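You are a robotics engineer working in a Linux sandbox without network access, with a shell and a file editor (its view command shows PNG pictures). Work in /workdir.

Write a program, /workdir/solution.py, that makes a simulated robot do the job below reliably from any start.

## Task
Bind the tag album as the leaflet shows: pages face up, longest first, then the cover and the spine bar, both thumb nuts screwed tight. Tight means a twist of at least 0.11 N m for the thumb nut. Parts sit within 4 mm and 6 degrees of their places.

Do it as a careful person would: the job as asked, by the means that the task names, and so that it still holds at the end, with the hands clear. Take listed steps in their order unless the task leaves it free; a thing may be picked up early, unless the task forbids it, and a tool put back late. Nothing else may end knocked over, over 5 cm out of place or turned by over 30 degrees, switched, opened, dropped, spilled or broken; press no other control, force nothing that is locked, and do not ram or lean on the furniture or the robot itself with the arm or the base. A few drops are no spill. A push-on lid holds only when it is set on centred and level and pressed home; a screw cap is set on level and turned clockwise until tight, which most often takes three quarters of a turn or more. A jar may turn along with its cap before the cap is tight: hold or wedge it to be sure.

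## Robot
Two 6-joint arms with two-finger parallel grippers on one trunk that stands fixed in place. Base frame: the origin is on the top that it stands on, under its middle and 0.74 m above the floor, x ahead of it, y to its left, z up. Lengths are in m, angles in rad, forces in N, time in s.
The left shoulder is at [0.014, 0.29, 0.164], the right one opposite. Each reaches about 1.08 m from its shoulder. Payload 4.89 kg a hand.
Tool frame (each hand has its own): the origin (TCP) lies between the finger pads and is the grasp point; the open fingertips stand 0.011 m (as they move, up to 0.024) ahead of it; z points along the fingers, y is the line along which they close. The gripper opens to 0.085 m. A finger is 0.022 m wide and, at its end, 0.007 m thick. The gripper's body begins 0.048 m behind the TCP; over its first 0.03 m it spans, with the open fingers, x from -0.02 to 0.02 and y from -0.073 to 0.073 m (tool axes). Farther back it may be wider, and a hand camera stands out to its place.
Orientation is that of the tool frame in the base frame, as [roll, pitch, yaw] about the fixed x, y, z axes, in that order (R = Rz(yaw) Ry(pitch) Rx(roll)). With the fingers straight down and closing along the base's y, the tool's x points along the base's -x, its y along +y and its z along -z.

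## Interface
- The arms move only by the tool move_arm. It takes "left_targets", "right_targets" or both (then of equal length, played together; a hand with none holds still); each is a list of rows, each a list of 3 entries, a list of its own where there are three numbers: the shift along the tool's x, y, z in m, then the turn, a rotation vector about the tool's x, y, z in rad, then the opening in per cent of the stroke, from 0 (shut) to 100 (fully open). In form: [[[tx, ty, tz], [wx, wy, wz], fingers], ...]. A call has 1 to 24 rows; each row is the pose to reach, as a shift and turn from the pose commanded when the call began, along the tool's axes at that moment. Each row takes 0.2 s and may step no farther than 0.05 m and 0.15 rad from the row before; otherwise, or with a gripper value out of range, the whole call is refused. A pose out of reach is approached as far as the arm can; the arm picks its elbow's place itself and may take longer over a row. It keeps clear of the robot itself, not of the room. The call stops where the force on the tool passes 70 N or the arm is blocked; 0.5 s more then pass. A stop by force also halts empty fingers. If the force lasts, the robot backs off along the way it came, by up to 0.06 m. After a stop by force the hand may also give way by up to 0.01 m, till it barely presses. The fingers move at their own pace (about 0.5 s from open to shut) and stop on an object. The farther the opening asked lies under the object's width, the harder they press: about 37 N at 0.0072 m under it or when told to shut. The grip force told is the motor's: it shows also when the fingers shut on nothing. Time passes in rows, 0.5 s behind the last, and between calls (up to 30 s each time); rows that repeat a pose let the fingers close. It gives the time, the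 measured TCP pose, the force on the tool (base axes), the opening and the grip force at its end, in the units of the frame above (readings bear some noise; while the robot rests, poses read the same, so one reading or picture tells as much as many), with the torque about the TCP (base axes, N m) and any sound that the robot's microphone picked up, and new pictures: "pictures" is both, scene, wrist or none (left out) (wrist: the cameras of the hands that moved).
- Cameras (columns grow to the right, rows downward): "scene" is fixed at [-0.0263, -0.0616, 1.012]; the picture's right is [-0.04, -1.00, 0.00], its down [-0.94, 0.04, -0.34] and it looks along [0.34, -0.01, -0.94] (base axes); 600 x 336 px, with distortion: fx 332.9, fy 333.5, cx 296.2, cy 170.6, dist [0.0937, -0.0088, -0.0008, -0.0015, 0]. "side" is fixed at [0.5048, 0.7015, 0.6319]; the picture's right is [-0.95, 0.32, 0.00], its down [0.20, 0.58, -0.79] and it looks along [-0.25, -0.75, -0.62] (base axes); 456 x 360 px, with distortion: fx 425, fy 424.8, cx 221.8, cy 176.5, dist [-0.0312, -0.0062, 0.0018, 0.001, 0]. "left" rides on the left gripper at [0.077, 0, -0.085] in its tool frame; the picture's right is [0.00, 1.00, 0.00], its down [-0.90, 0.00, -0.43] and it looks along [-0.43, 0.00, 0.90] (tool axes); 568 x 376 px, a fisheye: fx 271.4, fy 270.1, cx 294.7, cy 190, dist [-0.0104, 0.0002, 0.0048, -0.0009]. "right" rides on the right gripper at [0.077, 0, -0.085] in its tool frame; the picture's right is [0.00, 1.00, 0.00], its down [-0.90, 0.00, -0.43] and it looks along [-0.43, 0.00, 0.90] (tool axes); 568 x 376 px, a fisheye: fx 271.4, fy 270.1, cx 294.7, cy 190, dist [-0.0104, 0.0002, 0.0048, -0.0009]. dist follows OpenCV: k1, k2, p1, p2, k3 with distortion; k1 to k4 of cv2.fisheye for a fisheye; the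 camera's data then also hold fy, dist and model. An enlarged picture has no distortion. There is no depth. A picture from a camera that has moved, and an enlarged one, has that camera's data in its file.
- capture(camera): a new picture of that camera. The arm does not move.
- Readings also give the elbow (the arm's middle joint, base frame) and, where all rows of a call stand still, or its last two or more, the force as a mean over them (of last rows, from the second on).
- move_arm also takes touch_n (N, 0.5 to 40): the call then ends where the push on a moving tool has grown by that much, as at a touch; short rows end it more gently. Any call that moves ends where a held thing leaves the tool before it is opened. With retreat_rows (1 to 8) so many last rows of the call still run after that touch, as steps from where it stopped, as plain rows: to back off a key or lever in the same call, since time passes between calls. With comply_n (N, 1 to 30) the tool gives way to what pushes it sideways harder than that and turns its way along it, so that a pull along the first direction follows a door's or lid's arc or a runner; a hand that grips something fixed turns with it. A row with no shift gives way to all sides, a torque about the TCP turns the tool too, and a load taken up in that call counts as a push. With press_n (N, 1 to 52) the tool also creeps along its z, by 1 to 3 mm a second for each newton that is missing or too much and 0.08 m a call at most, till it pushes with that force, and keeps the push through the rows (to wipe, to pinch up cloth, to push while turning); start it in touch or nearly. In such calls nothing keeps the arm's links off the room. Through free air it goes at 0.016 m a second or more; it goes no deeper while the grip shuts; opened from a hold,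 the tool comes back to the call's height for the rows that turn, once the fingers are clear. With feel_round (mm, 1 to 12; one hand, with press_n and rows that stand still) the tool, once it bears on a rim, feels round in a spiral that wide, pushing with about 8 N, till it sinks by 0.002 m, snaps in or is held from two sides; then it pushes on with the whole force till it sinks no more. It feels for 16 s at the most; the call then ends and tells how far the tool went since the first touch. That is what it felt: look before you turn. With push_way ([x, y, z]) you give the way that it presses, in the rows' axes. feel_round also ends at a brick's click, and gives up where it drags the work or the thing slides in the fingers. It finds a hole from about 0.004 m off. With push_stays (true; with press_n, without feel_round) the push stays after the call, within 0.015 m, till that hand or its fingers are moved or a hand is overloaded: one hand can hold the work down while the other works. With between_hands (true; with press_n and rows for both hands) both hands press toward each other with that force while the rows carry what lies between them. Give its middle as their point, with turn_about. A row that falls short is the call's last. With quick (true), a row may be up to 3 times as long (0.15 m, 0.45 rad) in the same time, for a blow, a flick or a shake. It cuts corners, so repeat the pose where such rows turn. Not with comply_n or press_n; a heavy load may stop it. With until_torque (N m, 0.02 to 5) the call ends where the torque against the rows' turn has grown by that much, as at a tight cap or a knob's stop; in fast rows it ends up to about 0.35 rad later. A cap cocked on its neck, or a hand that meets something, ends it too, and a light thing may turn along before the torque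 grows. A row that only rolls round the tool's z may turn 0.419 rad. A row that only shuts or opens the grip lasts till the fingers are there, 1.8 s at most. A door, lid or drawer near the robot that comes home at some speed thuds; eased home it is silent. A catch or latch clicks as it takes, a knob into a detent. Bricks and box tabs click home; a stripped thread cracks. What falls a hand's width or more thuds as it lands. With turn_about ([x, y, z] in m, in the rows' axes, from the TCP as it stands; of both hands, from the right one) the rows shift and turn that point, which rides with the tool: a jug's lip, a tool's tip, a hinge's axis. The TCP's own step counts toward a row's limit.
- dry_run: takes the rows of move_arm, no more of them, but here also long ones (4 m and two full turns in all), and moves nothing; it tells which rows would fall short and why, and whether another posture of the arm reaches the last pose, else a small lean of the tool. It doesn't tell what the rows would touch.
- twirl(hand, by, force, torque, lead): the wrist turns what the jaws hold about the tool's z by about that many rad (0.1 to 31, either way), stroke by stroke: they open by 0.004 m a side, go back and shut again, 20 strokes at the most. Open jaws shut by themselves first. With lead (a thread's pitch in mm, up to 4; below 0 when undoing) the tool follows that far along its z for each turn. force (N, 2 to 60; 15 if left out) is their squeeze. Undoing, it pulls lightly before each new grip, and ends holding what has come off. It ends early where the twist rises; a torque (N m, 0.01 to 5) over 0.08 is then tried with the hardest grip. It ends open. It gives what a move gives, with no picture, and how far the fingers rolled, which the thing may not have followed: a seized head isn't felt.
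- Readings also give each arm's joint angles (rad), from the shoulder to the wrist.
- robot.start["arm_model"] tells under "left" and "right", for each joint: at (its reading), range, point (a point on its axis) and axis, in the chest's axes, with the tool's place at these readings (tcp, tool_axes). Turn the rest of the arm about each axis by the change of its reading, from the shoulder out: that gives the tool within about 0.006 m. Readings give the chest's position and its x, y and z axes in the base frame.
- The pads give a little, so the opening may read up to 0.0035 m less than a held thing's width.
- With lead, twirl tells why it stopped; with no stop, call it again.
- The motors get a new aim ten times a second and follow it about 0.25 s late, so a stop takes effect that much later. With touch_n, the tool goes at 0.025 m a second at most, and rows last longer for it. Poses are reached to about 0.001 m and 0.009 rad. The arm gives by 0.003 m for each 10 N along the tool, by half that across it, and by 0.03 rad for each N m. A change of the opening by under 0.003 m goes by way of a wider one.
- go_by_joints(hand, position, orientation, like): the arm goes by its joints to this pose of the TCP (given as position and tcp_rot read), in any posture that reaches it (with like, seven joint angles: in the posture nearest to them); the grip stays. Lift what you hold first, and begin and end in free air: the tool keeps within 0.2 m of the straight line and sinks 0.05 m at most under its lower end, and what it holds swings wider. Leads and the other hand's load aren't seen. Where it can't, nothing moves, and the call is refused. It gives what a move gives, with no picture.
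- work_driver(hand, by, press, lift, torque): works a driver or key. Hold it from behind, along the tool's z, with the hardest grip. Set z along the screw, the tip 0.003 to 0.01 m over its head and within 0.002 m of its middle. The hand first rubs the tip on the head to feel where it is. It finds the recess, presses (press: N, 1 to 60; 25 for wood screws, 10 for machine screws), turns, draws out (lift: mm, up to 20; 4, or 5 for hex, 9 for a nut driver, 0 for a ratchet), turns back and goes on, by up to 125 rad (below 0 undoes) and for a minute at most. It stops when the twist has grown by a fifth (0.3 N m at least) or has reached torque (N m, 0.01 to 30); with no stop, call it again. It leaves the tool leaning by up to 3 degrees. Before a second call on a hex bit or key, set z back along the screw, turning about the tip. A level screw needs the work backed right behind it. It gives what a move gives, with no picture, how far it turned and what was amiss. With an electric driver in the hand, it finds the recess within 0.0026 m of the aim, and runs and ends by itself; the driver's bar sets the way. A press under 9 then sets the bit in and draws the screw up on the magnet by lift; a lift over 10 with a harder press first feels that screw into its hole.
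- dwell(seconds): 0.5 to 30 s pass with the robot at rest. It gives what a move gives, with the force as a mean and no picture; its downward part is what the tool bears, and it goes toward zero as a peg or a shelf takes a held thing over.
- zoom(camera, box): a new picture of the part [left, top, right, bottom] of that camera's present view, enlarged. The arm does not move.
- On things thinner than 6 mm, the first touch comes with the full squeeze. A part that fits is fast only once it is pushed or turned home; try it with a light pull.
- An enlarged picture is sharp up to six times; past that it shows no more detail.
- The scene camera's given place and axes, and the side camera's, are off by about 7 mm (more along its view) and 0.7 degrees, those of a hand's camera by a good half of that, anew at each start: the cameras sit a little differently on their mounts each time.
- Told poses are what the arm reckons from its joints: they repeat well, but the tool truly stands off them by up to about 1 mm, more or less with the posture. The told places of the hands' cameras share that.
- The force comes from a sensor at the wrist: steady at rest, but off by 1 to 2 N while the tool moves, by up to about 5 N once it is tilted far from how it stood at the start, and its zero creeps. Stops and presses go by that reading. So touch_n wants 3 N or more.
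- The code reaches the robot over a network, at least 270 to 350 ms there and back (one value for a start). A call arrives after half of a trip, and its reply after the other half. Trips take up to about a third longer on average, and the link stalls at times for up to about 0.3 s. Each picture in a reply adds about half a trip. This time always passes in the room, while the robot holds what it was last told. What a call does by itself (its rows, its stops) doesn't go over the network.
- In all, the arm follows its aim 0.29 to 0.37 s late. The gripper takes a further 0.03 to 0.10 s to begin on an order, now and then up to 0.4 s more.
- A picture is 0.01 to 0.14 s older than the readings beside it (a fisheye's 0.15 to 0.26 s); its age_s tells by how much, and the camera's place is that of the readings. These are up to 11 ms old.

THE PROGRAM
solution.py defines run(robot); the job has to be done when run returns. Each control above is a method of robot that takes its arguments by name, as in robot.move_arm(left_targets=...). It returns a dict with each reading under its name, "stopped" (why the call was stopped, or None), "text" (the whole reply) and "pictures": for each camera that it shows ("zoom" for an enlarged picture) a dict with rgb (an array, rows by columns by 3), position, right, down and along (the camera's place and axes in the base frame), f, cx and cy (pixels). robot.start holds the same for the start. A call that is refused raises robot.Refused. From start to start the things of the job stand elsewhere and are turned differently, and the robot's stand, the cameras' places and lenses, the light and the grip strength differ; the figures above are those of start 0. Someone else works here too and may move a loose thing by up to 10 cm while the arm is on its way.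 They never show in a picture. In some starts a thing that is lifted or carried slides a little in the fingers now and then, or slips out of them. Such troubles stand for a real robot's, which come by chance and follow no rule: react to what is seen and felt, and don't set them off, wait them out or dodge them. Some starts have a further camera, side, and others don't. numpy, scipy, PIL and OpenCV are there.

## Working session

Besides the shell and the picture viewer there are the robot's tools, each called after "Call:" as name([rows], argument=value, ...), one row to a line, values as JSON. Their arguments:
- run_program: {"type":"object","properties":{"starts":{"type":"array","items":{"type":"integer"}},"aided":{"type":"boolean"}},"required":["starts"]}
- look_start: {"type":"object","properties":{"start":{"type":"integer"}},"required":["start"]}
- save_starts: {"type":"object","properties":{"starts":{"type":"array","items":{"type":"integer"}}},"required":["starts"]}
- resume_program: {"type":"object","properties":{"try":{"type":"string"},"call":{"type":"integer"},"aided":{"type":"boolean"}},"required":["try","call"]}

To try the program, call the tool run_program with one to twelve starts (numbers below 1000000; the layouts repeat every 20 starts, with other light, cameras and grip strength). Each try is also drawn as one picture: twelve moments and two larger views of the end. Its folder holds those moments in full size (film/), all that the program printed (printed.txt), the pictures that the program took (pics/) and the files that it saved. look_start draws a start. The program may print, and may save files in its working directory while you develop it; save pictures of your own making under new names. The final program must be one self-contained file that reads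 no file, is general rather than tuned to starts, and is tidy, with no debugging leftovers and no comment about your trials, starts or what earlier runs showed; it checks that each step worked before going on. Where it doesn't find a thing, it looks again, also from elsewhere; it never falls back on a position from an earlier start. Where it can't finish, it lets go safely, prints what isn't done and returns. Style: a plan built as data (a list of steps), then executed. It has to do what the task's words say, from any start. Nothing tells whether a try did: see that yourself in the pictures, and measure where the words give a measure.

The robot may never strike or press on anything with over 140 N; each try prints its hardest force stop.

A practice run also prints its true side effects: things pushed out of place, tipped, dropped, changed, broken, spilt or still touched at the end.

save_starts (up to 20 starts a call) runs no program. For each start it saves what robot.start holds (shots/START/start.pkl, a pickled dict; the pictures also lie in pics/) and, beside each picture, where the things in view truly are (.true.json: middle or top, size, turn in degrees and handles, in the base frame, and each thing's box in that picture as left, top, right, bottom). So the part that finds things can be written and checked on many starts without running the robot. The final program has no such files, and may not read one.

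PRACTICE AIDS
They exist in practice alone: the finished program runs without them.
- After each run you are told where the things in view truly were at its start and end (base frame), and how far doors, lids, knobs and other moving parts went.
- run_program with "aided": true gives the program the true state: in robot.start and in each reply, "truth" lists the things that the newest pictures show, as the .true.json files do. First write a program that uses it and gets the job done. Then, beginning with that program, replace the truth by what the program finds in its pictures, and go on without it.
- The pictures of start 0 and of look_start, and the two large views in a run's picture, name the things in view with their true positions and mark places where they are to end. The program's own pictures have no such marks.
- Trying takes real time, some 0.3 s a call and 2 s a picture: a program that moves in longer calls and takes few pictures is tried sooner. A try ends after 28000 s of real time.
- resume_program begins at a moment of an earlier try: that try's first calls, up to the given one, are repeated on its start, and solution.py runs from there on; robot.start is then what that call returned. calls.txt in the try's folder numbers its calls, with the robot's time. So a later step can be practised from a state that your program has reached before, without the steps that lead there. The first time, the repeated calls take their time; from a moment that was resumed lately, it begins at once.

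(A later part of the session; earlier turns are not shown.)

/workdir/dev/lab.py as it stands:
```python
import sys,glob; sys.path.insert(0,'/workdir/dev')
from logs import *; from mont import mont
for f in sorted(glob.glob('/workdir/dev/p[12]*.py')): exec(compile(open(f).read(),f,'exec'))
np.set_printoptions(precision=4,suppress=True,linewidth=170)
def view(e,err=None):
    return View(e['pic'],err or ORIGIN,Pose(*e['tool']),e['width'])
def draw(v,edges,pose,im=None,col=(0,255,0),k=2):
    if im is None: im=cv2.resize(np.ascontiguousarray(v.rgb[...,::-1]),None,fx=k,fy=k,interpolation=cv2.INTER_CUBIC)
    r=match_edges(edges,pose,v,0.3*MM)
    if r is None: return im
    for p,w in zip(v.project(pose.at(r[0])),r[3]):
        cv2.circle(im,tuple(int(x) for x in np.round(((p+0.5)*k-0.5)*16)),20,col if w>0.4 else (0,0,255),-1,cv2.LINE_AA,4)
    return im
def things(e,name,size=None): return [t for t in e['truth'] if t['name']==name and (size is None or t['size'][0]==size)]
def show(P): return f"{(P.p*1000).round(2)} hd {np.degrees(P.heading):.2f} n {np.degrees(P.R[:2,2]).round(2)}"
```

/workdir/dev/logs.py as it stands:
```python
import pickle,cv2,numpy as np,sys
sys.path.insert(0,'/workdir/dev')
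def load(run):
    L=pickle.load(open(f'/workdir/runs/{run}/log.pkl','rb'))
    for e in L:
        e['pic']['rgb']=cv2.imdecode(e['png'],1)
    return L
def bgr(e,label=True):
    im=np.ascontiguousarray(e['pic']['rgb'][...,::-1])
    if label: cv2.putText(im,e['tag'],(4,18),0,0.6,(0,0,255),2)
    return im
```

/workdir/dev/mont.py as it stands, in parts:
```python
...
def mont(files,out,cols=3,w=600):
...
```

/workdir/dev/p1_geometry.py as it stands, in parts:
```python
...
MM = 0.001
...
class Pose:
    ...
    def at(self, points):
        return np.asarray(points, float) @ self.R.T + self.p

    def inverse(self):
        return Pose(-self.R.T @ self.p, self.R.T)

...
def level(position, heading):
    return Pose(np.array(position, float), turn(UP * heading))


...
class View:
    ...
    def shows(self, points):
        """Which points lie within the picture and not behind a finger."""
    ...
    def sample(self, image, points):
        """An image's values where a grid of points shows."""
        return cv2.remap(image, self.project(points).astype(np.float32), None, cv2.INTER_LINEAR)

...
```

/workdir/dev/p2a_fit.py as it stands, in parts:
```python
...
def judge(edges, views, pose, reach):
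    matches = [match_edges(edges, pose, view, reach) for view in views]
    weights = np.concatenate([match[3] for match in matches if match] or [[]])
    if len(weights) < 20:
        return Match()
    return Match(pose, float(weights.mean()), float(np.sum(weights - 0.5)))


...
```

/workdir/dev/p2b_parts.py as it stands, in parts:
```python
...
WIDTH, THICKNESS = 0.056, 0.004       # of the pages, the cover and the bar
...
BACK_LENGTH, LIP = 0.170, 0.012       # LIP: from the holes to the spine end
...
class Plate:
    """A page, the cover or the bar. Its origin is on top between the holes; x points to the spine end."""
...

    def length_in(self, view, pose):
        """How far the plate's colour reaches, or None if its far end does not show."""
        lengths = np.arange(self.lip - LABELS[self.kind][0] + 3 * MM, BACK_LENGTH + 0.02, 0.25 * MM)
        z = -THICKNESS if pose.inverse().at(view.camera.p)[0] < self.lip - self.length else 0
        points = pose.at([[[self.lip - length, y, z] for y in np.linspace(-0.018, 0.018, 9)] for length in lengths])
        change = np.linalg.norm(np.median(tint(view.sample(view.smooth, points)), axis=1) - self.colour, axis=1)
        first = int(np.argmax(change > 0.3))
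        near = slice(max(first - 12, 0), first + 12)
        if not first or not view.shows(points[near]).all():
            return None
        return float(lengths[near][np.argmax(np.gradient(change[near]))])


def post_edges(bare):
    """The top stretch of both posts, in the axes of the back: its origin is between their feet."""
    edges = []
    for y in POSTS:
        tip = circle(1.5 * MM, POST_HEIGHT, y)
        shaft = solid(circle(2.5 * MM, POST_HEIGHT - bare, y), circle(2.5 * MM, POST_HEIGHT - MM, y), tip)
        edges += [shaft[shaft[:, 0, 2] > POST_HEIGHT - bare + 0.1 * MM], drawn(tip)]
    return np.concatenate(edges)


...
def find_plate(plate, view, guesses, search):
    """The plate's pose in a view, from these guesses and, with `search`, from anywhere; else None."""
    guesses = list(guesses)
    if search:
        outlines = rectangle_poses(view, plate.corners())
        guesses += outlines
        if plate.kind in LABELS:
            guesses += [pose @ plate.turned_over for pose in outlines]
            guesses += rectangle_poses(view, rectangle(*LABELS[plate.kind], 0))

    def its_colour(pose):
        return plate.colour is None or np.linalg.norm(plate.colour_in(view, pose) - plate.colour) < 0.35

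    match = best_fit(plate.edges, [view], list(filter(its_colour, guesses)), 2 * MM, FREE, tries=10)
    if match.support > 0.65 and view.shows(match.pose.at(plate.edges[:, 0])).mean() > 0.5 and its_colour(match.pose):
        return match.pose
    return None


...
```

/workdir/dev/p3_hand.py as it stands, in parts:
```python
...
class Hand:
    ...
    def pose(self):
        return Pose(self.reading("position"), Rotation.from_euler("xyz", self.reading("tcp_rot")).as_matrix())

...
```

```bash
cd /workdir && python3 - <<'EOF'
s=open('dev/p2b_parts.py').read()
a=s.index("    def length_in"); b=s.index("def post_edges")
s=s[:a]+'''    def length_in(self, view, pose):
        """How far it is to the first clear edge behind the label, or None if that does not show."""
        lengths = np.arange(0.097, BACK_LENGTH + 0.02, 0.1 * MM)
        z = -THICKNESS if pose.inverse().at(view.camera.p)[0] < self.lip - self.length else 0
        points = pose.at([[[self.lip - length, y, z] for y in np.linspace(-0.02, 0.02, 11)] for length in lengths])
        strength = np.linalg.norm([np.median(view.sample(slope, points), axis=1) for slope in view.slopes], axis=(0, 2))
        first = int(np.argmax((strength > 2 * view.faint) & (np.gradient(strength) > 0)))
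        end = first + int(np.argmax(strength[first:first + 40]))
        return float(lengths[end]) if end and view.shows(points[end]).all() else None


'''+s[b:]
s=s.replace("match.support > 0.65 and","match.support > 0.72 and")
open('dev/p2b_parts.py','w').write(s)
EOF
python3 /tmp/t.py | cut -c1-150
```

```text
view 156 35 0.44
    page 120.2 [354.49 -72.21  21.36] hd 90.03 n [-0.73 -0.27] [ 0.56 -0.08 -0.48] 0.94
    page 140.2 [455.53 -61.91  20.41] hd 90.22 n [ 1.36 -0.5 ] [-0.28  0.37 -0.09] 0.86
    page 161.0 [254.06 -52.3   20.9 ] hd 90.08 n [ 0.52 -0.59] [-0.06 -0.32  0.39] 0.94
    bar None None
    nuts [[0.185, -0.011, 0.007]]
view 233 70 0.76
    cover 99.6 [437.72 132.57  23.1 ] hd 89.43 n [-1.22  1.85] [-0.02 -0.03  0.06] 0.82
    page 119.2 [354.62 -72.95  20.03] hd 90.01 n [-1.03  0.42] [ 0.56 -0.09 -0.47] 0.93
    page 159.6 [253.98 -53.3   19.79] hd 90.20 n [1.6  0.21] [-0.07 -0.32  0.39] 0.95
    bar [243.89 145.2   19.97] hd 0.08 n [ 0.81 -0.75] 0.9302840435459432
    nuts [[0.184, -0.012, 0.007], [0.155, 0.168, 0.007]]
view 226 61 1.02
    page 119.2 [354.83 -72.32  22.06] hd 90.13 n [-0.16 -0.25] [ 0.56 -0.09 -0.46] 0.86
    bar [244.4  143.91  20.12] hd -179.91 n [-1.48 -0.36] 0.9569903912495709
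    nuts [[0.155, 0.168, 0.007]]
view 146 59 0.54
    page 149.3 [354.53 372.92  21.21] hd 89.95 n [-0.93  0.52] [-0.41 -0.1   0.51] 0.97
    page 129.5 [253.91 362.47  18.87] hd 90.48 n [0.98 1.41] [ 0.34  0.19 -0.53] 0.94
    page 109.6 [456.58 352.55  18.63] hd 89.33 n [0.98 1.04] [ 0.24 -0.24  0.01] 0.88
    bar [244.96 145.31  21.61] hd 0.20 n [1.19 1.17] 0.9014110883872103
    nuts [[0.185, -0.014, 0.007], [0.616, 0.085, 0.007], [0.652, 0.1, 0.007]]
back [324.37 167.8   14.89] hd 90.30 n [-0.02 -0.04] 0.5734685029915845 0.4238626956939697
[([0.156, 0.169, 0.007], 0), ([0.185, -0.011, 0.01], 33)]
back [324.44 167.21  13.94] hd 90.27 n [-0.01  0.01] 0.73 [324.46 167.29  14.66] hd 90.25 n [-0.01  0.01] 0.86
posts [324.52 167.15  14.35] hd 90.13 n [-0.    0.04] 0.86 [324.52 167.21  14.71] hd 90.09 n [-0.    0.04] 0.97
high0 err [-0.7 -1.   0.6] [254.18 -52.51  22.14] hd 90.10 n [ 0.07 -0.49] 0.95 0.01 161.0 0.4
low0 err [-0.3 -0.7  0.4] [254.56 -52.34  21.73] hd 90.11 n [ 0.05 -0.28] 0.93 0.01 160.8 0.4
held0 err [-0.3 -1.2  0.1] [254.35 -52.8   84.3 ] hd 90.25 n [-0.31 -0.13] 0.96 0.01 160.8 0.4
over0 err [-0.3 -1.   0.6] [324.33 167.36  62.7 ] hd 90.28 n [-0.53 -0.09] 0.94 0.01 160.8 0.4
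placed0 err [-0.1 -1.1  0.2] [324.62 167.28  17.98] hd 90.22 n [0.27 0.15] 0.9 0.01 160.8 0.3
      posts [324.21 167.28  14.42] hd 90.08 n [-0.    0.04] 0.89
high1 err [-0.6 -0.5  0.2] [354.28 372.12  20.78] hd 90.08 n [0.04 0.41] 0.97 0.0 149.3 0.4
low1 err [-0.5 -0.6  0.3] [354.43 372.19  20.9 ] hd 90.07 n [0.03 0.41] 0.94 0.01 149.5 0.4
held1 err [-1. -1.  0.] [354.96 371.8   82.75] hd 90.03 n [-0.77  0.23] 0.94 0.01 149.5 0.4
over1 err [-0.6 -0.5  0.9] [325.32 167.27  61.64] hd 90.01 n [-1.35  0.27] 0.91 0.01 149.5 0.4
placed1 err [-0.2 -0.7  0.2] [325.27 167.02  22.06] hd 90.46 n [0.26 0.14] 0.91 0.0 149.5 0.3
      posts [325.08 166.74  14.5 ] hd 89.94 n [-0.    0.04] 0.89
high2 err [-0.4 -0.7  0.3] [454.52 -62.56  21.37] hd 90.11 n [ 0.1  -0.11] 0.95 0.01 140.2 0.4
low2 err [-0.4 -0.6  0.3] [454.48 -62.52  21.3 ] hd 90.08 n [ 0.07 -0.02] 0.93 0.01 140.1 0.4
held2 err [-0.3 -0.5 -0.4] [454.55 -62.42  83.58] hd 90.10 n [-0.18  0.02] 0.95 0.01 140.1 0.4
over2 err [-0.8 -0.9  0.4] [324.96 168.08  59.92] hd 90.23 n [-0.17 -0.51] 0.93 0.03 140.1 0.4
placed2 err [-0.5 -1.   0.6] [324.18 167.05  25.71] hd 90.20 n [-2.07  0.82] 0.83 0.03 140.1 0.3
      posts [324.89 167.    14.6 ] hd 90.00 n [-0.    0.04] 0.89
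high3 err [-0.2 -0.6  0.4] [254.7  362.17  21.04] hd 90.08 n [0.07 0.42] 0.95 0.01 129.5 0.3
low3 err [-0.3 -0.6  0.4] [254.66 362.19  21.02] hd 90.07 n [0.01 0.37] 0.93 0.01 129.6 0.4
held3 err [ 0.2 -1.1  0.2] [255.41 361.69  83.  ] hd 89.78 n [-0.49  0.26] 0.93 0.02 129.6 0.4
over3 err [-0.9 -0.1  0.3] [324.8  166.68  62.1 ] hd 90.28 n [-0.51  0.26] 0.91 0.01 129.6 0.4
placed3 err [-0.2 -0.8  0.1] [324.96 167.05  29.66] hd 89.87 n [0.2  0.45] 0.91 0.01 129.6 0.4
      posts [324.69 166.9   14.47] hd 89.99 n [-0.    0.04] 0.94
high4 err [-0.6 -1.  -0.1] [354.36 -72.87  20.97] hd 90.10 n [-0.04 -0.09] 0.91 0.01 120.2 0.3
low4 err [-0.5 -0.9  0.3] [354.48 -72.79  21.36] hd 90.08 n [ 0.02 -0.05] 0.9 0.01 120.2 0.4
held4 err [-0.6 -0.9  0.3] [354.16 -72.85  83.36] hd 90.25 n [-0.27 -0.05] 0.94 0.01 120.2 0.4
over4 err [ 0.  -0.6  0.2] [325.2  167.47  62.51] hd 89.77 n [-0.24 -0.36] 0.92 0.02 120.2 0.4
placed4 err [-0.9 -0.9  0.5] [325.27 167.21  34.52] hd 89.81 n [ 0.32 -0.07] 0.9 0.01 120.2 0.4
      posts [324.75 167.12  14.78] hd 89.86 n [-0.    0.04] 0.88
high5 err [-0.3 -0.8  0.1] [454.61 351.98  20.85] hd 90.10 n [0.07 0.35] 0.91 0.02 109.6 0.3
low5 err [-0.2 -0.5  0.2] [454.73 352.35  20.96] hd 90.09 n [-0.01  0.29] 0.92 0.02 109.7 0.4
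held5 err [-0.5 -0.7 -0.1] [455.54 352.17  83.77] hd 89.86 n [-1.3   0.24] 0.9 0.01 109.7 0.3
over5 err [-0.3 -1.1  0.2] [325.42 166.78  62.77] hd 90.36 n [-1.49  0.51] 0.91 0.01 109.7 0.4
placed5 err [-0.2 -0.3 -0.1] [325.58 167.52  37.61] hd 90.37 n [0.21 0.44] 0.89 0.01 109.7 0.4
      posts [325.07 167.33  14.54] hd 89.90 n [0.   0.04] 0.92
high6 err [-0.3 -0.7  0.1] [439.67 132.13  20.83] hd 90.06 n [0.05 0.42] 0.94 0.01 99.6 0.4
low6 err [-0.5 -0.5  0.2] [439.5  132.31  21.04] hd 90.07 n [0.09 0.3 ] 0.93 0.01 99.7 0.5
held6 err [-0.4 -0.4  0.2] [439.54 132.45  84.08] hd 90.09 n [0.53 0.18] 0.94 0.01 99.7 0.4
over6 err [ 0.1 -0.4  0.6] [324.77 167.48  62.43] hd 90.55 n [0.85 0.23] 0.92 0.01 99.7 0.5
placed6 err [-0.8 -1.2 -0.2] [325.16 167.7   41.52] hd 89.99 n [0.09 0.42] 0.91 0.01 99.7 0.6
      posts [325.02 167.38  14.63] hd 89.85 n [0.   0.04] 0.84
high7 err [-0.3 -1.   0.2] [244.8  143.96  21.24] hd -179.73 n [ 1.4  -0.31] 0.96 False 19.7 0.3
low7 err [-0.4 -1.1  0.4] [244.66 143.85  21.38] hd 0.44 n [ 1.54 -0.17] 0.93 False 19.7 0.3
held7 err [ 20.7  -3.7 -14. ] [267.2  141.32  68.25] hd 8.80 n [44.1 -0.2] 0.99 False 19.7 0.3
over7 err [ 0.   4.1 -0.9] [325.04 173.8   58.02] hd -106.36 n [ 0.44 48.12] 0.99 False 19.7 0.4
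placed7 err [-0.4 -1.3 -1.5] [324.53 167.87  44.53] hd 90.06 n [-2.19  3.72] 0.87 False 19.7 0.4
      posts [324.95 167.43  14.32] hd 89.88 n [-0.    0.04] 0.84
view 141 29 0.47
    page 119.3 [354.93 -71.08  21.14] hd 89.83 n [-0.76  0.71] [ 0.61 -0.1  -0.5 ] 0.93
    page 139.9 [455.74 -61.04  20.16] hd 90.06 n [ 1.5  -0.13] [-0.24  0.37 -0.12] 0.84
    page 160.6 [254.75 -51.06  20.88] hd 90.06 n [ 0.5  -0.04] [-0.03 -0.32  0.35] 0.93
    bar None None
    nuts []
view 247 81 0.78
    cover 99.4 [438.77 133.34  21.55] hd 89.14 n [-0.98  1.86] [ 0.01 -0.03  0.02] 0.83
    page 119.7 [354.56 -71.48  20.69] hd 89.87 n [-0.73  0.48] [ 0.6  -0.11 -0.49] 0.9
    page 158.8 [254.34 -51.59  20.28] hd 90.07 n [1.62 0.48] [-0.03 -0.31  0.35] 0.93
    bar [244.73 146.16  19.82] hd 0.12 n [ 1.82 -0.21] 0.8737195789217427
    nuts [[0.182, 0.176, 0.007]]
view 197 90 0.97
    cover 98.8 [437.89 134.9   23.81] hd 89.88 n [-0.37  0.14] [ 0.02 -0.03  0.02] 0.8
    bar [244.12 145.51  18.86] hd -179.78 n [0.68 0.89] 0.9092795903602007
    nuts [[0.613, 0.127, 0.007], [0.181, 0.175, 0.007], [0.43, 0.227, 0.045], [0.447, 0.226, 0.007]]
view 155 77 0.6
    page 128.8 [254.04 364.01  19.14] hd 90.52 n [0.71 1.87] [ 0.39  0.17 -0.56] 0.92
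    page 148.6 [354.6  374.21  21.01] hd 89.77 n [-0.95  1.23] [-0.38 -0.1   0.48] 0.96
    page 109.9 [456.12 353.8   19.12] hd 89.30 n [0.96 0.95] [ 0.28 -0.25 -0.03] 0.87
    bar [244.11 145.01  19.61] hd 0.20 n [3.27 1.7 ] 0.8556028194485424
    nuts [[0.651, 0.098, 0.007], [0.426, 0.248, 0.052], [0.446, 0.223, 0.007], [0.27, 0.281, 0.055]]
back [324.79 168.96  13.93] hd 90.38 n [-0.01  0.01] 0.5147414202938 0.4207489490509033
[([0.444, 0.225, 0.015], 0), ([0.182, 0.174, 0.009], 90)]
back [324.9  168.93  13.58] hd 90.10 n [0.01 0.07] 0.63 [324.95 168.98  14.08] hd 89.86 n [0.01 0.06] 0.72
posts [324.97 169.07  13.84] hd 90.01 n [0.02 0.03] 0.81 [324.99 169.1   14.14] hd 89.99 n [0.02 0.03] 0.94
high0 err [0.2 0.8 0.1] [255.22 -50.95  21.36] hd 89.96 n [ 0.14 -0.18] 0.96 0.01 160.6 0.3
low0 err [-0.   0.8  0.1] [255.02 -50.94  21.13] hd 89.96 n [ 0.11 -0.03] 0.94 0.01 160.5 0.4
held0 err [0.2 0.8 0.2] [255.24 -50.91  83.17] hd 89.97 n [0.42 0.03] 0.95 0.01 160.5 0.4
over0 err [ 0.2  0.6 -0.4] [325.21 168.85  61.49] hd 90.00 n [0.14 0.08] 0.94 0.01 160.5 0.4
placed0 err [-0.6  0.7 -0. ] [325.46 168.93  17.73] hd 89.97 n [0.22 0.19] 0.89 0.01 160.5 0.3
      posts [324.94 168.98  13.94] hd 90.01 n [0.02 0.02] 0.74
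high1 err [-0.2  1.6  0.4] [354.83 373.95  20.43] hd 89.99 n [-0.05  0.9 ] 0.94 0.01 148.6 0.4
low1 err [0.  1.5 0.1] [355.07 373.99  20.32] hd 89.98 n [-0.02  0.75] 0.91 0.0 148.9 0.4
held1 err [ 0.1  1.4 -0.1] [355.09 373.85  83.36] hd 89.98 n [-0.24  0.48] 0.89 0.01 148.9 0.4
over1 err [0.3 2.2 0.1] [325.23 169.68  61.5 ] hd 90.03 n [-0.36  0.52] 0.87 0.0 148.9 0.4
placed1 err [ 0.1  0.9 -0.1] [325.07 169.33  21.51] hd 89.99 n [0.07 0.34] 0.9 0.0 148.9 0.3
      posts [325.2  169.06  14.  ] hd 89.94 n [0.02 0.02] 0.77
high2 err [-0.   0.8 -0.1] [455.   -61.21  20.66] hd 89.96 n [0.01 0.23] 0.93 0.0 139.9 0.3
low2 err [ 0.2  0.7 -0.1] [455.21 -61.25  20.6 ] hd 89.97 n [0.1  0.26] 0.92 0.01 140.0 0.4
held2 err [-0.1  0.9  0.3] [454.96 -61.14  83.06] hd 89.97 n [0.32 0.2 ] 0.93 0.01 140.0 0.4
over2 err [ 0.5  1.  -0. ] [325.57 169.06  60.43] hd 89.93 n [0.39 0.53] 0.92 0.02 140.0 0.4
placed2 err [-0.4  1.3 -0.2] [325.66 169.34  25.47] hd 89.97 n [1.31 0.34] 0.86 0.01 140.0 0.3
      posts [325.22 169.23  13.81] hd 89.97 n [0.02 0.02] 0.81
high3 err [0.2 1.3 0. ] [255.24 363.77  20.08] hd 89.99 n [-0.    1.02] 0.91 0.01 128.8 0.4
low3 err [-0.1  1.3 -0. ] [254.91 363.84  20.25] hd 89.98 n [0.01 0.81] 0.89 0.01 129.0 0.4
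held3 err [-0.4  1.5  0.1] [255.56 363.97  83.56] hd 89.97 n [-0.91  0.57] 0.89 0.01 129.0 0.4
over3 err [-0.   1.7  0.4] [324.96 168.24  61.92] hd 90.00 n [-0.89  0.56] 0.88 0.01 129.0 0.5
placed3 err [ 0.2  1.1 -0.3] [325.23 168.61  29.55] hd 89.96 n [0.17 0.19] 0.89 0.01 129.0 0.3
      posts [325.04 169.09  13.97] hd 90.05 n [0.02 0.02] 0.85
high4 err [-0.   1.  -0.3] [354.98 -71.31  20.12] hd 89.99 n [0.16 0.7 ] 0.9 0.01 119.3 0.3
low4 err [ 0.1  1.1 -0.2] [355.08 -71.11  20.4 ] hd 89.99 n [0.09 0.53] 0.9 0.01 119.5 0.4
held4 err [-0.2  0.9  0.1] [354.85 -71.37  80.91] hd 89.98 n [0.32 0.23] 0.91 0.01 119.5 0.4
high4 err [-0.   0.9 -0. ] [324.7  169.67  33.51] hd 90.31 n [0.07 0.54] 0.87 0.01 119.5 0.4
low4 err [ 0.1  0.5 -0.2] [324.8  169.33  33.4 ] hd 90.35 n [-0.05  0.44] 0.88 0.01 119.6 0.5
held4 err [0.4 1.4 0.1] [325.33 169.25  82.95] hd 90.11 n [0.1  0.23] 0.9 0.01 119.6 0.4
over4 err [ 0.4  0.5 -0.5] [325.35 168.3   62.3 ] hd 90.08 n [0.17 0.2 ] 0.91 0.01 119.6 0.4
placed4 err [ 0.3  0.7 -0.1] [325.46 168.52  33.48] hd 89.88 n [0.25 0.51] 0.89 0.01 119.6 0.4
      posts [325.06 168.11  13.99] hd 90.04 n [0.02 0.02] 0.76
high5 err [ 0.1  0.8 -0.3] [455.08 353.79  20.49] hd 89.99 n [0.06 0.23] 0.93 0.02 109.9 0.3
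low5 err [ 0.1  1.1 -0.4] [455.13 354.17  20.4 ] hd 89.98 n [0.1  0.25] 0.91 0.01 110.1 0.4
held5 err [-0.5  0.7  0.3] [455.21 353.79  82.76] hd 90.32 n [-0.82  0.66] 0.91 0.01 110.1 0.4
```

```bash
cd /workdir && cat > /tmp/t2.py <<'EOF'
exec(open('/workdir/dev/lab.py').read())
errs=pickle.load(open('/tmp/errs.pkl','rb'))
L=load('011_start6'); err=Pose(*errs['011_start6']); bar=Plate('bar',0.0197,0.00985); ims=[]
for e in L[53:55]:
    v=view(e,err); P=find_plate(bar,v,[],True); print(judge(bar.edges,[v],P,3e-4).score, P.tilt); ims.append(draw(v,bar.edges,P))
    t=things(e,'spine bar')[0]; G=level(np.array(t['centre'])+[0,-0.0007,0.002],np.radians(t['yaw']))
    m=fit(bar.edges,[v],G,2*MM,FREE); print(m.score,m.support,show(m.pose)); ims.append(draw(v,bar.edges,m.pose))
    im=bgr(e)
    for q in v.quads: cv2.polylines(im,[q.astype(np.int32)],True,(0,255,0),1)
    ims.append(im)
mont(ims,'/tmp/m1.png',3,560)
EOF
python3 /tmp/t2.py
```

```text
67.23560869810007 0.8783322332771548
57.23111493627324 0.9208170215902445 [244.57 144.35  83.51] hd -0.49 n [-1.27  0.57]
66.54274002529539 2.1444144799849925
45.61018024771684 0.8738539364566953 [324.62 166.54  61.64] hd -89.97 n [-0.84 -1.68]
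```

View /tmp/m1.png

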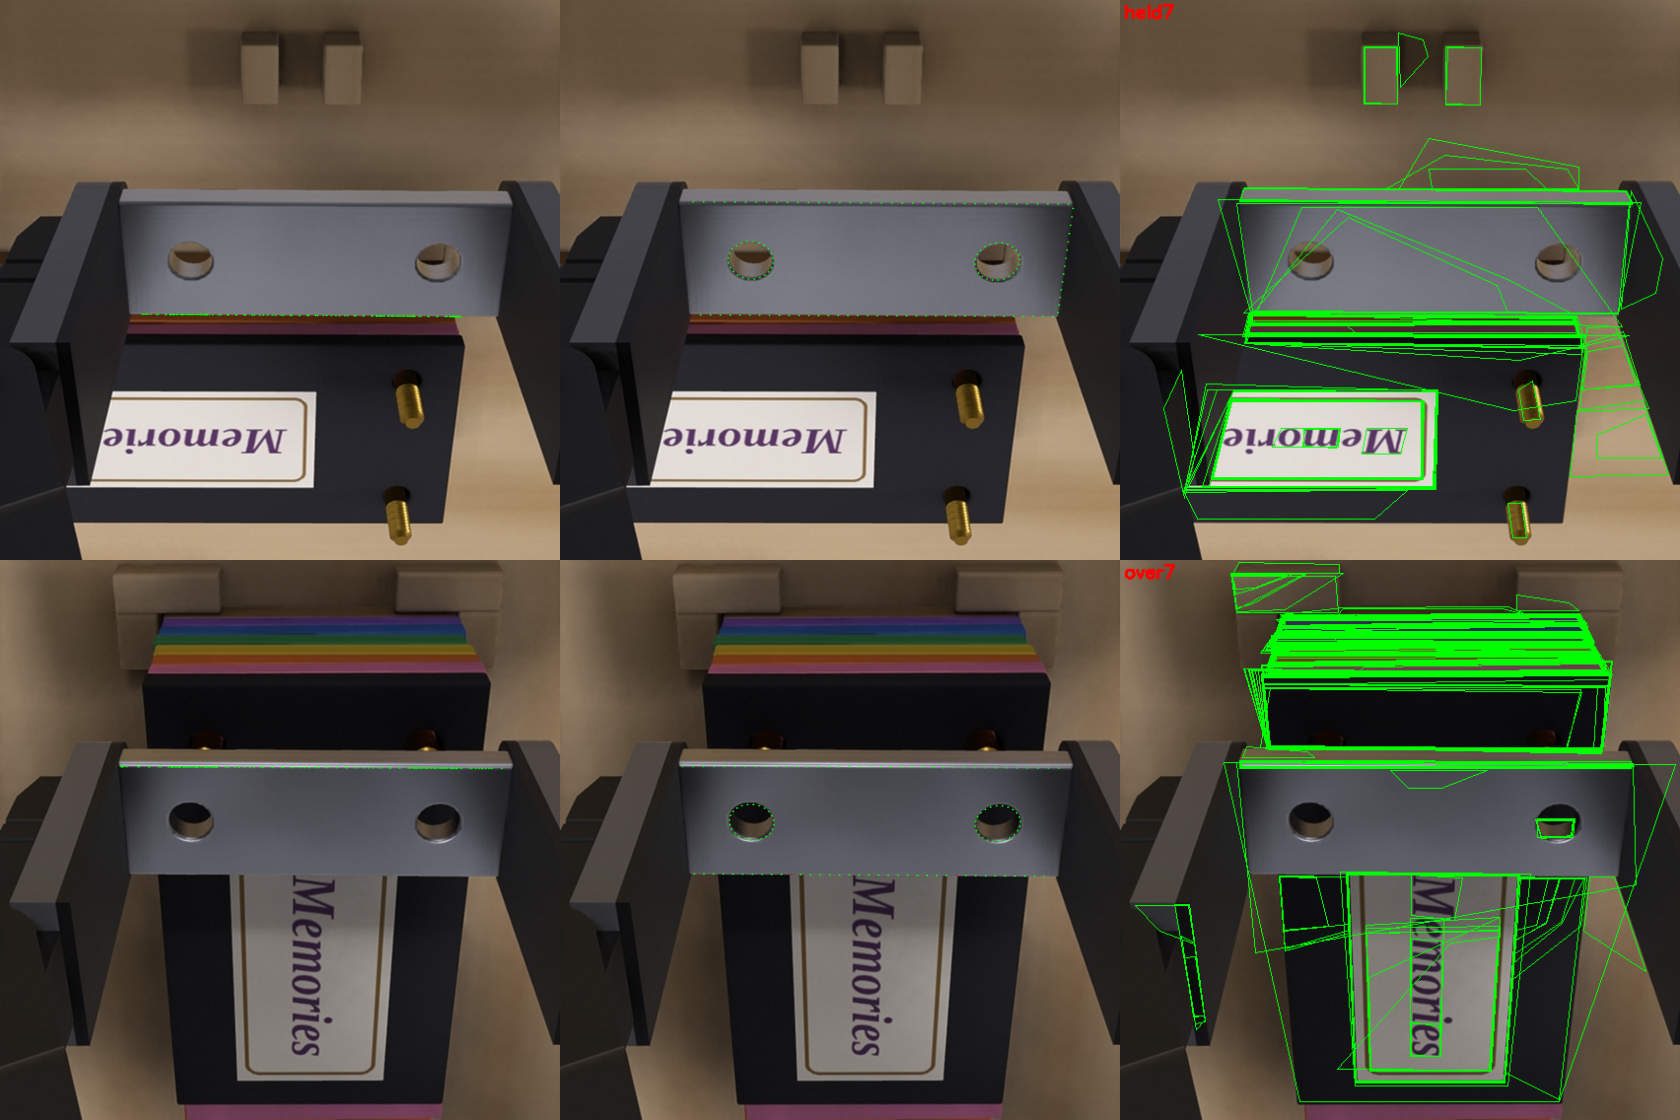

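```bash
cd /workdir && python3 - <<'EOF'
import pickle,numpy as np,glob,json
for i in range(20):
    s=pickle.load(open(f'shots/{i}/start.pkl','rb'))
    T={}
    for f in glob.glob(f'shots/{i}/**/*.true.json',recursive=True):
        d=json.load(open(f)); d=d if isinstance(d,list) else d.get('things',d)
        for t in d:
            if t['name'] in('thumb nut','tag album board'): T[tuple(t['centre'])]=t
    b=np.array(s['arm_model']['right']['point'][0][:2])
    print(i,np.round(s['left_position'],2),np.round(s['left_tcp_rot'],1),np.round(s['right_position'],2),np.round(s['right_tcp_rot'],1),[k[:2] for k,t in T.items() if t['name']!='thumb nut'],[(k[:2],t['tilt'],round(float(np.linalg.norm(np.array(k[:2])-b)),2)) for k,t in T.items() if t['name']=='thumb nut'])
EOF
tail -c 1500 runs/010_start0/printed.txt; grep -v "^#" runs/010_start0/solution.py | tail -30
```

```text
0 [0.64 0.07 0.26] [ 3.1  0.  -3.1] [ 0.51 -0.41  0.32] [-3.1  0.  -3.1] [(0.305, 0.045)] [((0.057, 0.08), 0, 0.5), ((0.221, -0.05), 0, 0.4)]
1 [0.62 0.22 0.26] [ 3.1  0.  -3.1] [ 0.48 -0.29  0.26] [ 3.1  0.  -3.1] [(0.355, 0.095)] [((0.134, -0.035), 0, 0.39), ((0.161, -0.108), 0, 0.33)]
2 [0.64 0.07 0.25] [-3.1  0.  -3.1] [ 0.47 -0.36  0.26] [-3.1  0.  -3.1] [(0.355, 0.045)] [((0.263, -0.052), 0, 0.42), ((0.23, 0.148), 0, 0.59)]
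3 [0.51 0.23 0.29] [-3.1  0.  -3.1] [ 0.61 -0.35  0.28] [-3.1  0.   3.1] [(0.355, 0.095)] [((0.382, 0.074), 0, 0.59), ((0.166, 0.039), 0, 0.47)]
4 [0.52 0.2  0.33] [3.1 0.  3.1] [ 0.57 -0.27  0.3 ] [3.1 0.  3.1] [(0.355, 0.095)] [((0.146, 0.087), 0, 0.51), ((0.213, 0.053), 0, 0.5)]
5 [0.59 0.21 0.32] [-3.1  0.  -3.1] [ 0.47 -0.31  0.29] [-3.1  0.   3.1] [(0.355, 0.095)] [((0.171, -0.082), 0, 0.36), ((0.388, 0.004), 0, 0.54)]
6 [0.5  0.25 0.3 ] [-3.1  0.   3.1] [ 0.53 -0.19  0.27] [-3.1 -0.  -3.1] [(0.355, 0.095)] [((0.156, 0.169), 0, 0.6), ((0.185, -0.011), 33, 0.43)]
7 [0.53 0.19 0.35] [3.1 0.  3.1] [ 0.57 -0.31  0.34] [-3.1  0.  -3.1] [(0.355, 0.095)] [((0.165, -0.098), 0, 0.34), ((0.368, -0.018), 0, 0.51)]
8 [0.52 0.21 0.24] [-3.1 -0.  -3.1] [ 0.55 -0.28  0.35] [ 3.1  0.  -3.1] [(0.355, 0.095)] [((0.124, 0.032), 0, 0.46), ((0.226, 0.091), 0, 0.54)]
9 [0.59 0.15 0.29] [ 3.1 -0.  -3.1] [ 0.46 -0.32  0.29] [-3.1  0.  -3.1] [(0.305, 0.045)] [((0.248, 0.166), 0, 0.62), ((0.089, 0.009), 0, 0.43)]
10 [0.52 0.21 0.33] [3.1 0.  3.1] [ 0.57 -0.2   0.26] [-3.1  0.  -3.1] [(0.355, 0.095)] [((0.444, 0.225), 0, 0.75), ((0.182, 0.174), 90, 0.61)]
11 [0.66 0.29 0.28] [3.1 0.  3.1] [ 0.55 -0.26  0.26] [ 3.1  0.  -3.1] [(0.355, 0.095)] [((0.201, 0.014), 0, 0.46), ((0.478, -0.012), 0, 0.58)]
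12 [0.59 0.19 0.28] [-3.1  0.  -3.1] [ 0.48 -0.3   0.29] [3.1 0.  3.1] [(0.355, 0.095)] [((0.186, -0.164), 0, 0.29), ((0.157, 0.118), 0, 0.55)]
13 [0.54 0.14 0.3 ] [3.1 0.  3.1] [ 0.65 -0.31  0.32] [ 3.1  0.  -3.1] [(0.355, 0.095)] [((0.211, 0.041), 0, 0.49), ((0.152, 0.031), 0, 0.46)]
14 [0.59 0.23 0.33] [-3.1  0.  -3.1] [ 0.65 -0.26  0.25] [-3.1  0.  -3.1] [(0.355, 0.095)] [((0.208, 0.131), 0, 0.57), ((0.223, -0.014), 0, 0.44)]
15 [0.56 0.29 0.27] [ 3.1  0.  -3.1] [ 0.63 -0.34  0.27] [-3.1  0.   3.1] [(0.305, 0.095)] [((0.131, 0.177), 90, 0.6), ((0.095, 0.105), 0, 0.53)]
16 [0.64 0.19 0.26] [-3.1  0.   3.1] [ 0.45 -0.33  0.25] [ 3.1  0.  -3.1] [(0.355, 0.095)] [((0.377, -0.215), 0, 0.38), ((0.199, 0.327), 0, 0.76)]
17 [0.56 0.06 0.3 ] [3.1 0.  3.1] [ 0.6  -0.45  0.32] [ 3.1  0.  -3.1] [(0.355, -0.005)] [((0.096, -0.005), 0, 0.42), ((0.087, 0.062), 0, 0.48)]
18 [0.54 0.14 0.3 ] [ 3.1  0.  -3.1] [ 0.61 -0.26  0.3 ] [-3.1  0.   3.1] [(0.355, 0.095)] [((0.266, 0.046), 0, 0.51), ((0.248, 0.199), 0, 0.65)]
19 [0.55 0.12 0.34] [-3.1  0.   3.1] [ 0.5  -0.25  0.3 ] [-3.1 -0.   3.1] [(0.355, 0.095)] [((0.349, -0.025), 0, 0.49), ((0.207, -0.009), 0, 0.44)]
] T [0.03, -0.11, 0.12] w 0.0177 g 37.1 stop 
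turn 5 right t 434.0 p [0.2576, 0.1197, 0.0734] r [-3.124, -0.007, 1.761] F [-0.4, -0.3, -0.3] T [0.07, -0.1, 0.17] w 0.0177 g 36.2 stop 
turn 6 right t 435.6 p [0.2576, 0.1197, 0.0733] r [-3.124, -0.007, 1.744] F [-0.8, -0.6, -0.3] T [0.06, -0.14, 0.17] w 0.0177 g 36.4 stop 
turn 7 right t 437.1 p [0.2576, 0.1197, 0.0733] r [-3.124, -0.007, 1.724] F [-0.5, 0.1, -0.1] T [-0.01, -0.12, 0.15] w 0.0177 g 36.8 stop 
{'name': 'thumb nut', 'centre': [0.258, 0.118, 0.053], 'size': [0.018, 0.018, 0.014], 'yaw': -10.0, 'tilt': 0, 'foot_top_z': [0.046, 0.06]}
twirl {'by': 2, 'force': 15, 'torque': 0.3, 'lead': 1.0} right t 476.2 p [0.2584, 0.1201, 0.0716] r [-3.124, -0.005, 1.416] F [-0.5, 0.1, -0.5] T [-0.03, -0.1, 0.01] w 0.0264 g 0.0 stop 
      >> ['fingers rolled: 2.007', 'strokes: 4']
{'stopped': None, 'clock': 476.2, 'fingers rolled': 2.007, 'strokes': 4}
{'name': 'thumb nut', 'centre': [0.258, 0.118, 0.053], 'size': [0.018, 0.018, 0.014], 'yaw': -27.0, 'tilt': 0, 'foot_top_z': [0.046, 0.06]}
twirl {'by': 2, 'force': 40, 'torque': 0.6, 'lead': 1.0} right t 499.9 p [0.2572, 0.1195, 0.071] r [-3.126, -0.007, 1.529] F [-0.5, -0.2, -0.4] T [0.04, -0.08, 0.01] w 0.0264 g 0.1 stop 
      >> ['fingers rolled: 2.007', 'strokes: 2']
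{'stopped': None, 'clock': 499.9, 'fingers rolled': 2.007, 'strokes': 2}
{'name': 'thumb nut', 'centre': [0.258, 0.119, 0.053], 'size': [0.018, 0.018, 0.014], 'yaw': -28.0, 'tilt': 0, 'foot_top_z': [0.046, 0.06]}
        for k in ('right','down','along'): c[k]=D@c[k]
        c['position']=p0+D@(c['position']-q0)
        u,v=proj(c,X); r=half/np.linalg.norm(X-c['position'])*c['f']
        box=[int(max(0,u-r)),int(max(0,v-r)),int(min(568,u+r)),int(min(376,v+r))]
        return s.r.zoom(camera=h,box=box)
    def show(s,h,tag=''):
        L=s.last
        print(tag,h,'t',L['clock'],'p',L[h+'_position'],'r',L[h+'_tcp_rot'],'F',L[h+'_ft_force'],'T',L[h+'_torque'],'w',L[h+'_width'],'g',L[h+'_gripper_force'],'stop',(L['stopped'] or '')[:70])
    def extra(s,r):
        print('      >>',[l for l in r['text'].split('\n') if not l.startswith(('left_','right_','chest','clock'))])

def run(robot):
    b=Bot(robot); h='right'; post=np.array([0.257,0.118,0.054])
    b.show(h)
    def tw(**kw):
        r=b.take(robot.twirl(hand=h,**kw)); b.show(h,f'twirl {kw}'); b.extra(r); print({k:v for k,v in r.items() if k not in ('text','truth','pictures') and not k.startswith(('left','right','chest'))})
        r=b.zoom(h,post,0.035)
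        print([t for t in r['truth'] if t['name']=='thumb nut'][-1])
    tw(by=14,force=15,torque=0.15,lead=1.0)
    tw(by=2,force=15,torque=0.15,lead=1.0)
    # feel the twist by hand
    b.fingers(h,0,4); b.show(h,'grip')
    p,R=b.pose(h)
    for k in range(8):
        r=b.take(robot.move_arm(right_targets=[[[0,0,0],[0,0,0.02],0]]*3,pictures='none')); b.show(h,f'turn {k}')
    r=b.fingers(h,0.027)
    r=b.zoom(h,post,0.035)
    print([t for t in r['truth'] if t['name']=='thumb nut'][-1])
    tw(by=2,force=15,torque=0.3,lead=1.0)
    tw(by=2,force=40,torque=0.6,lead=1.0)
```

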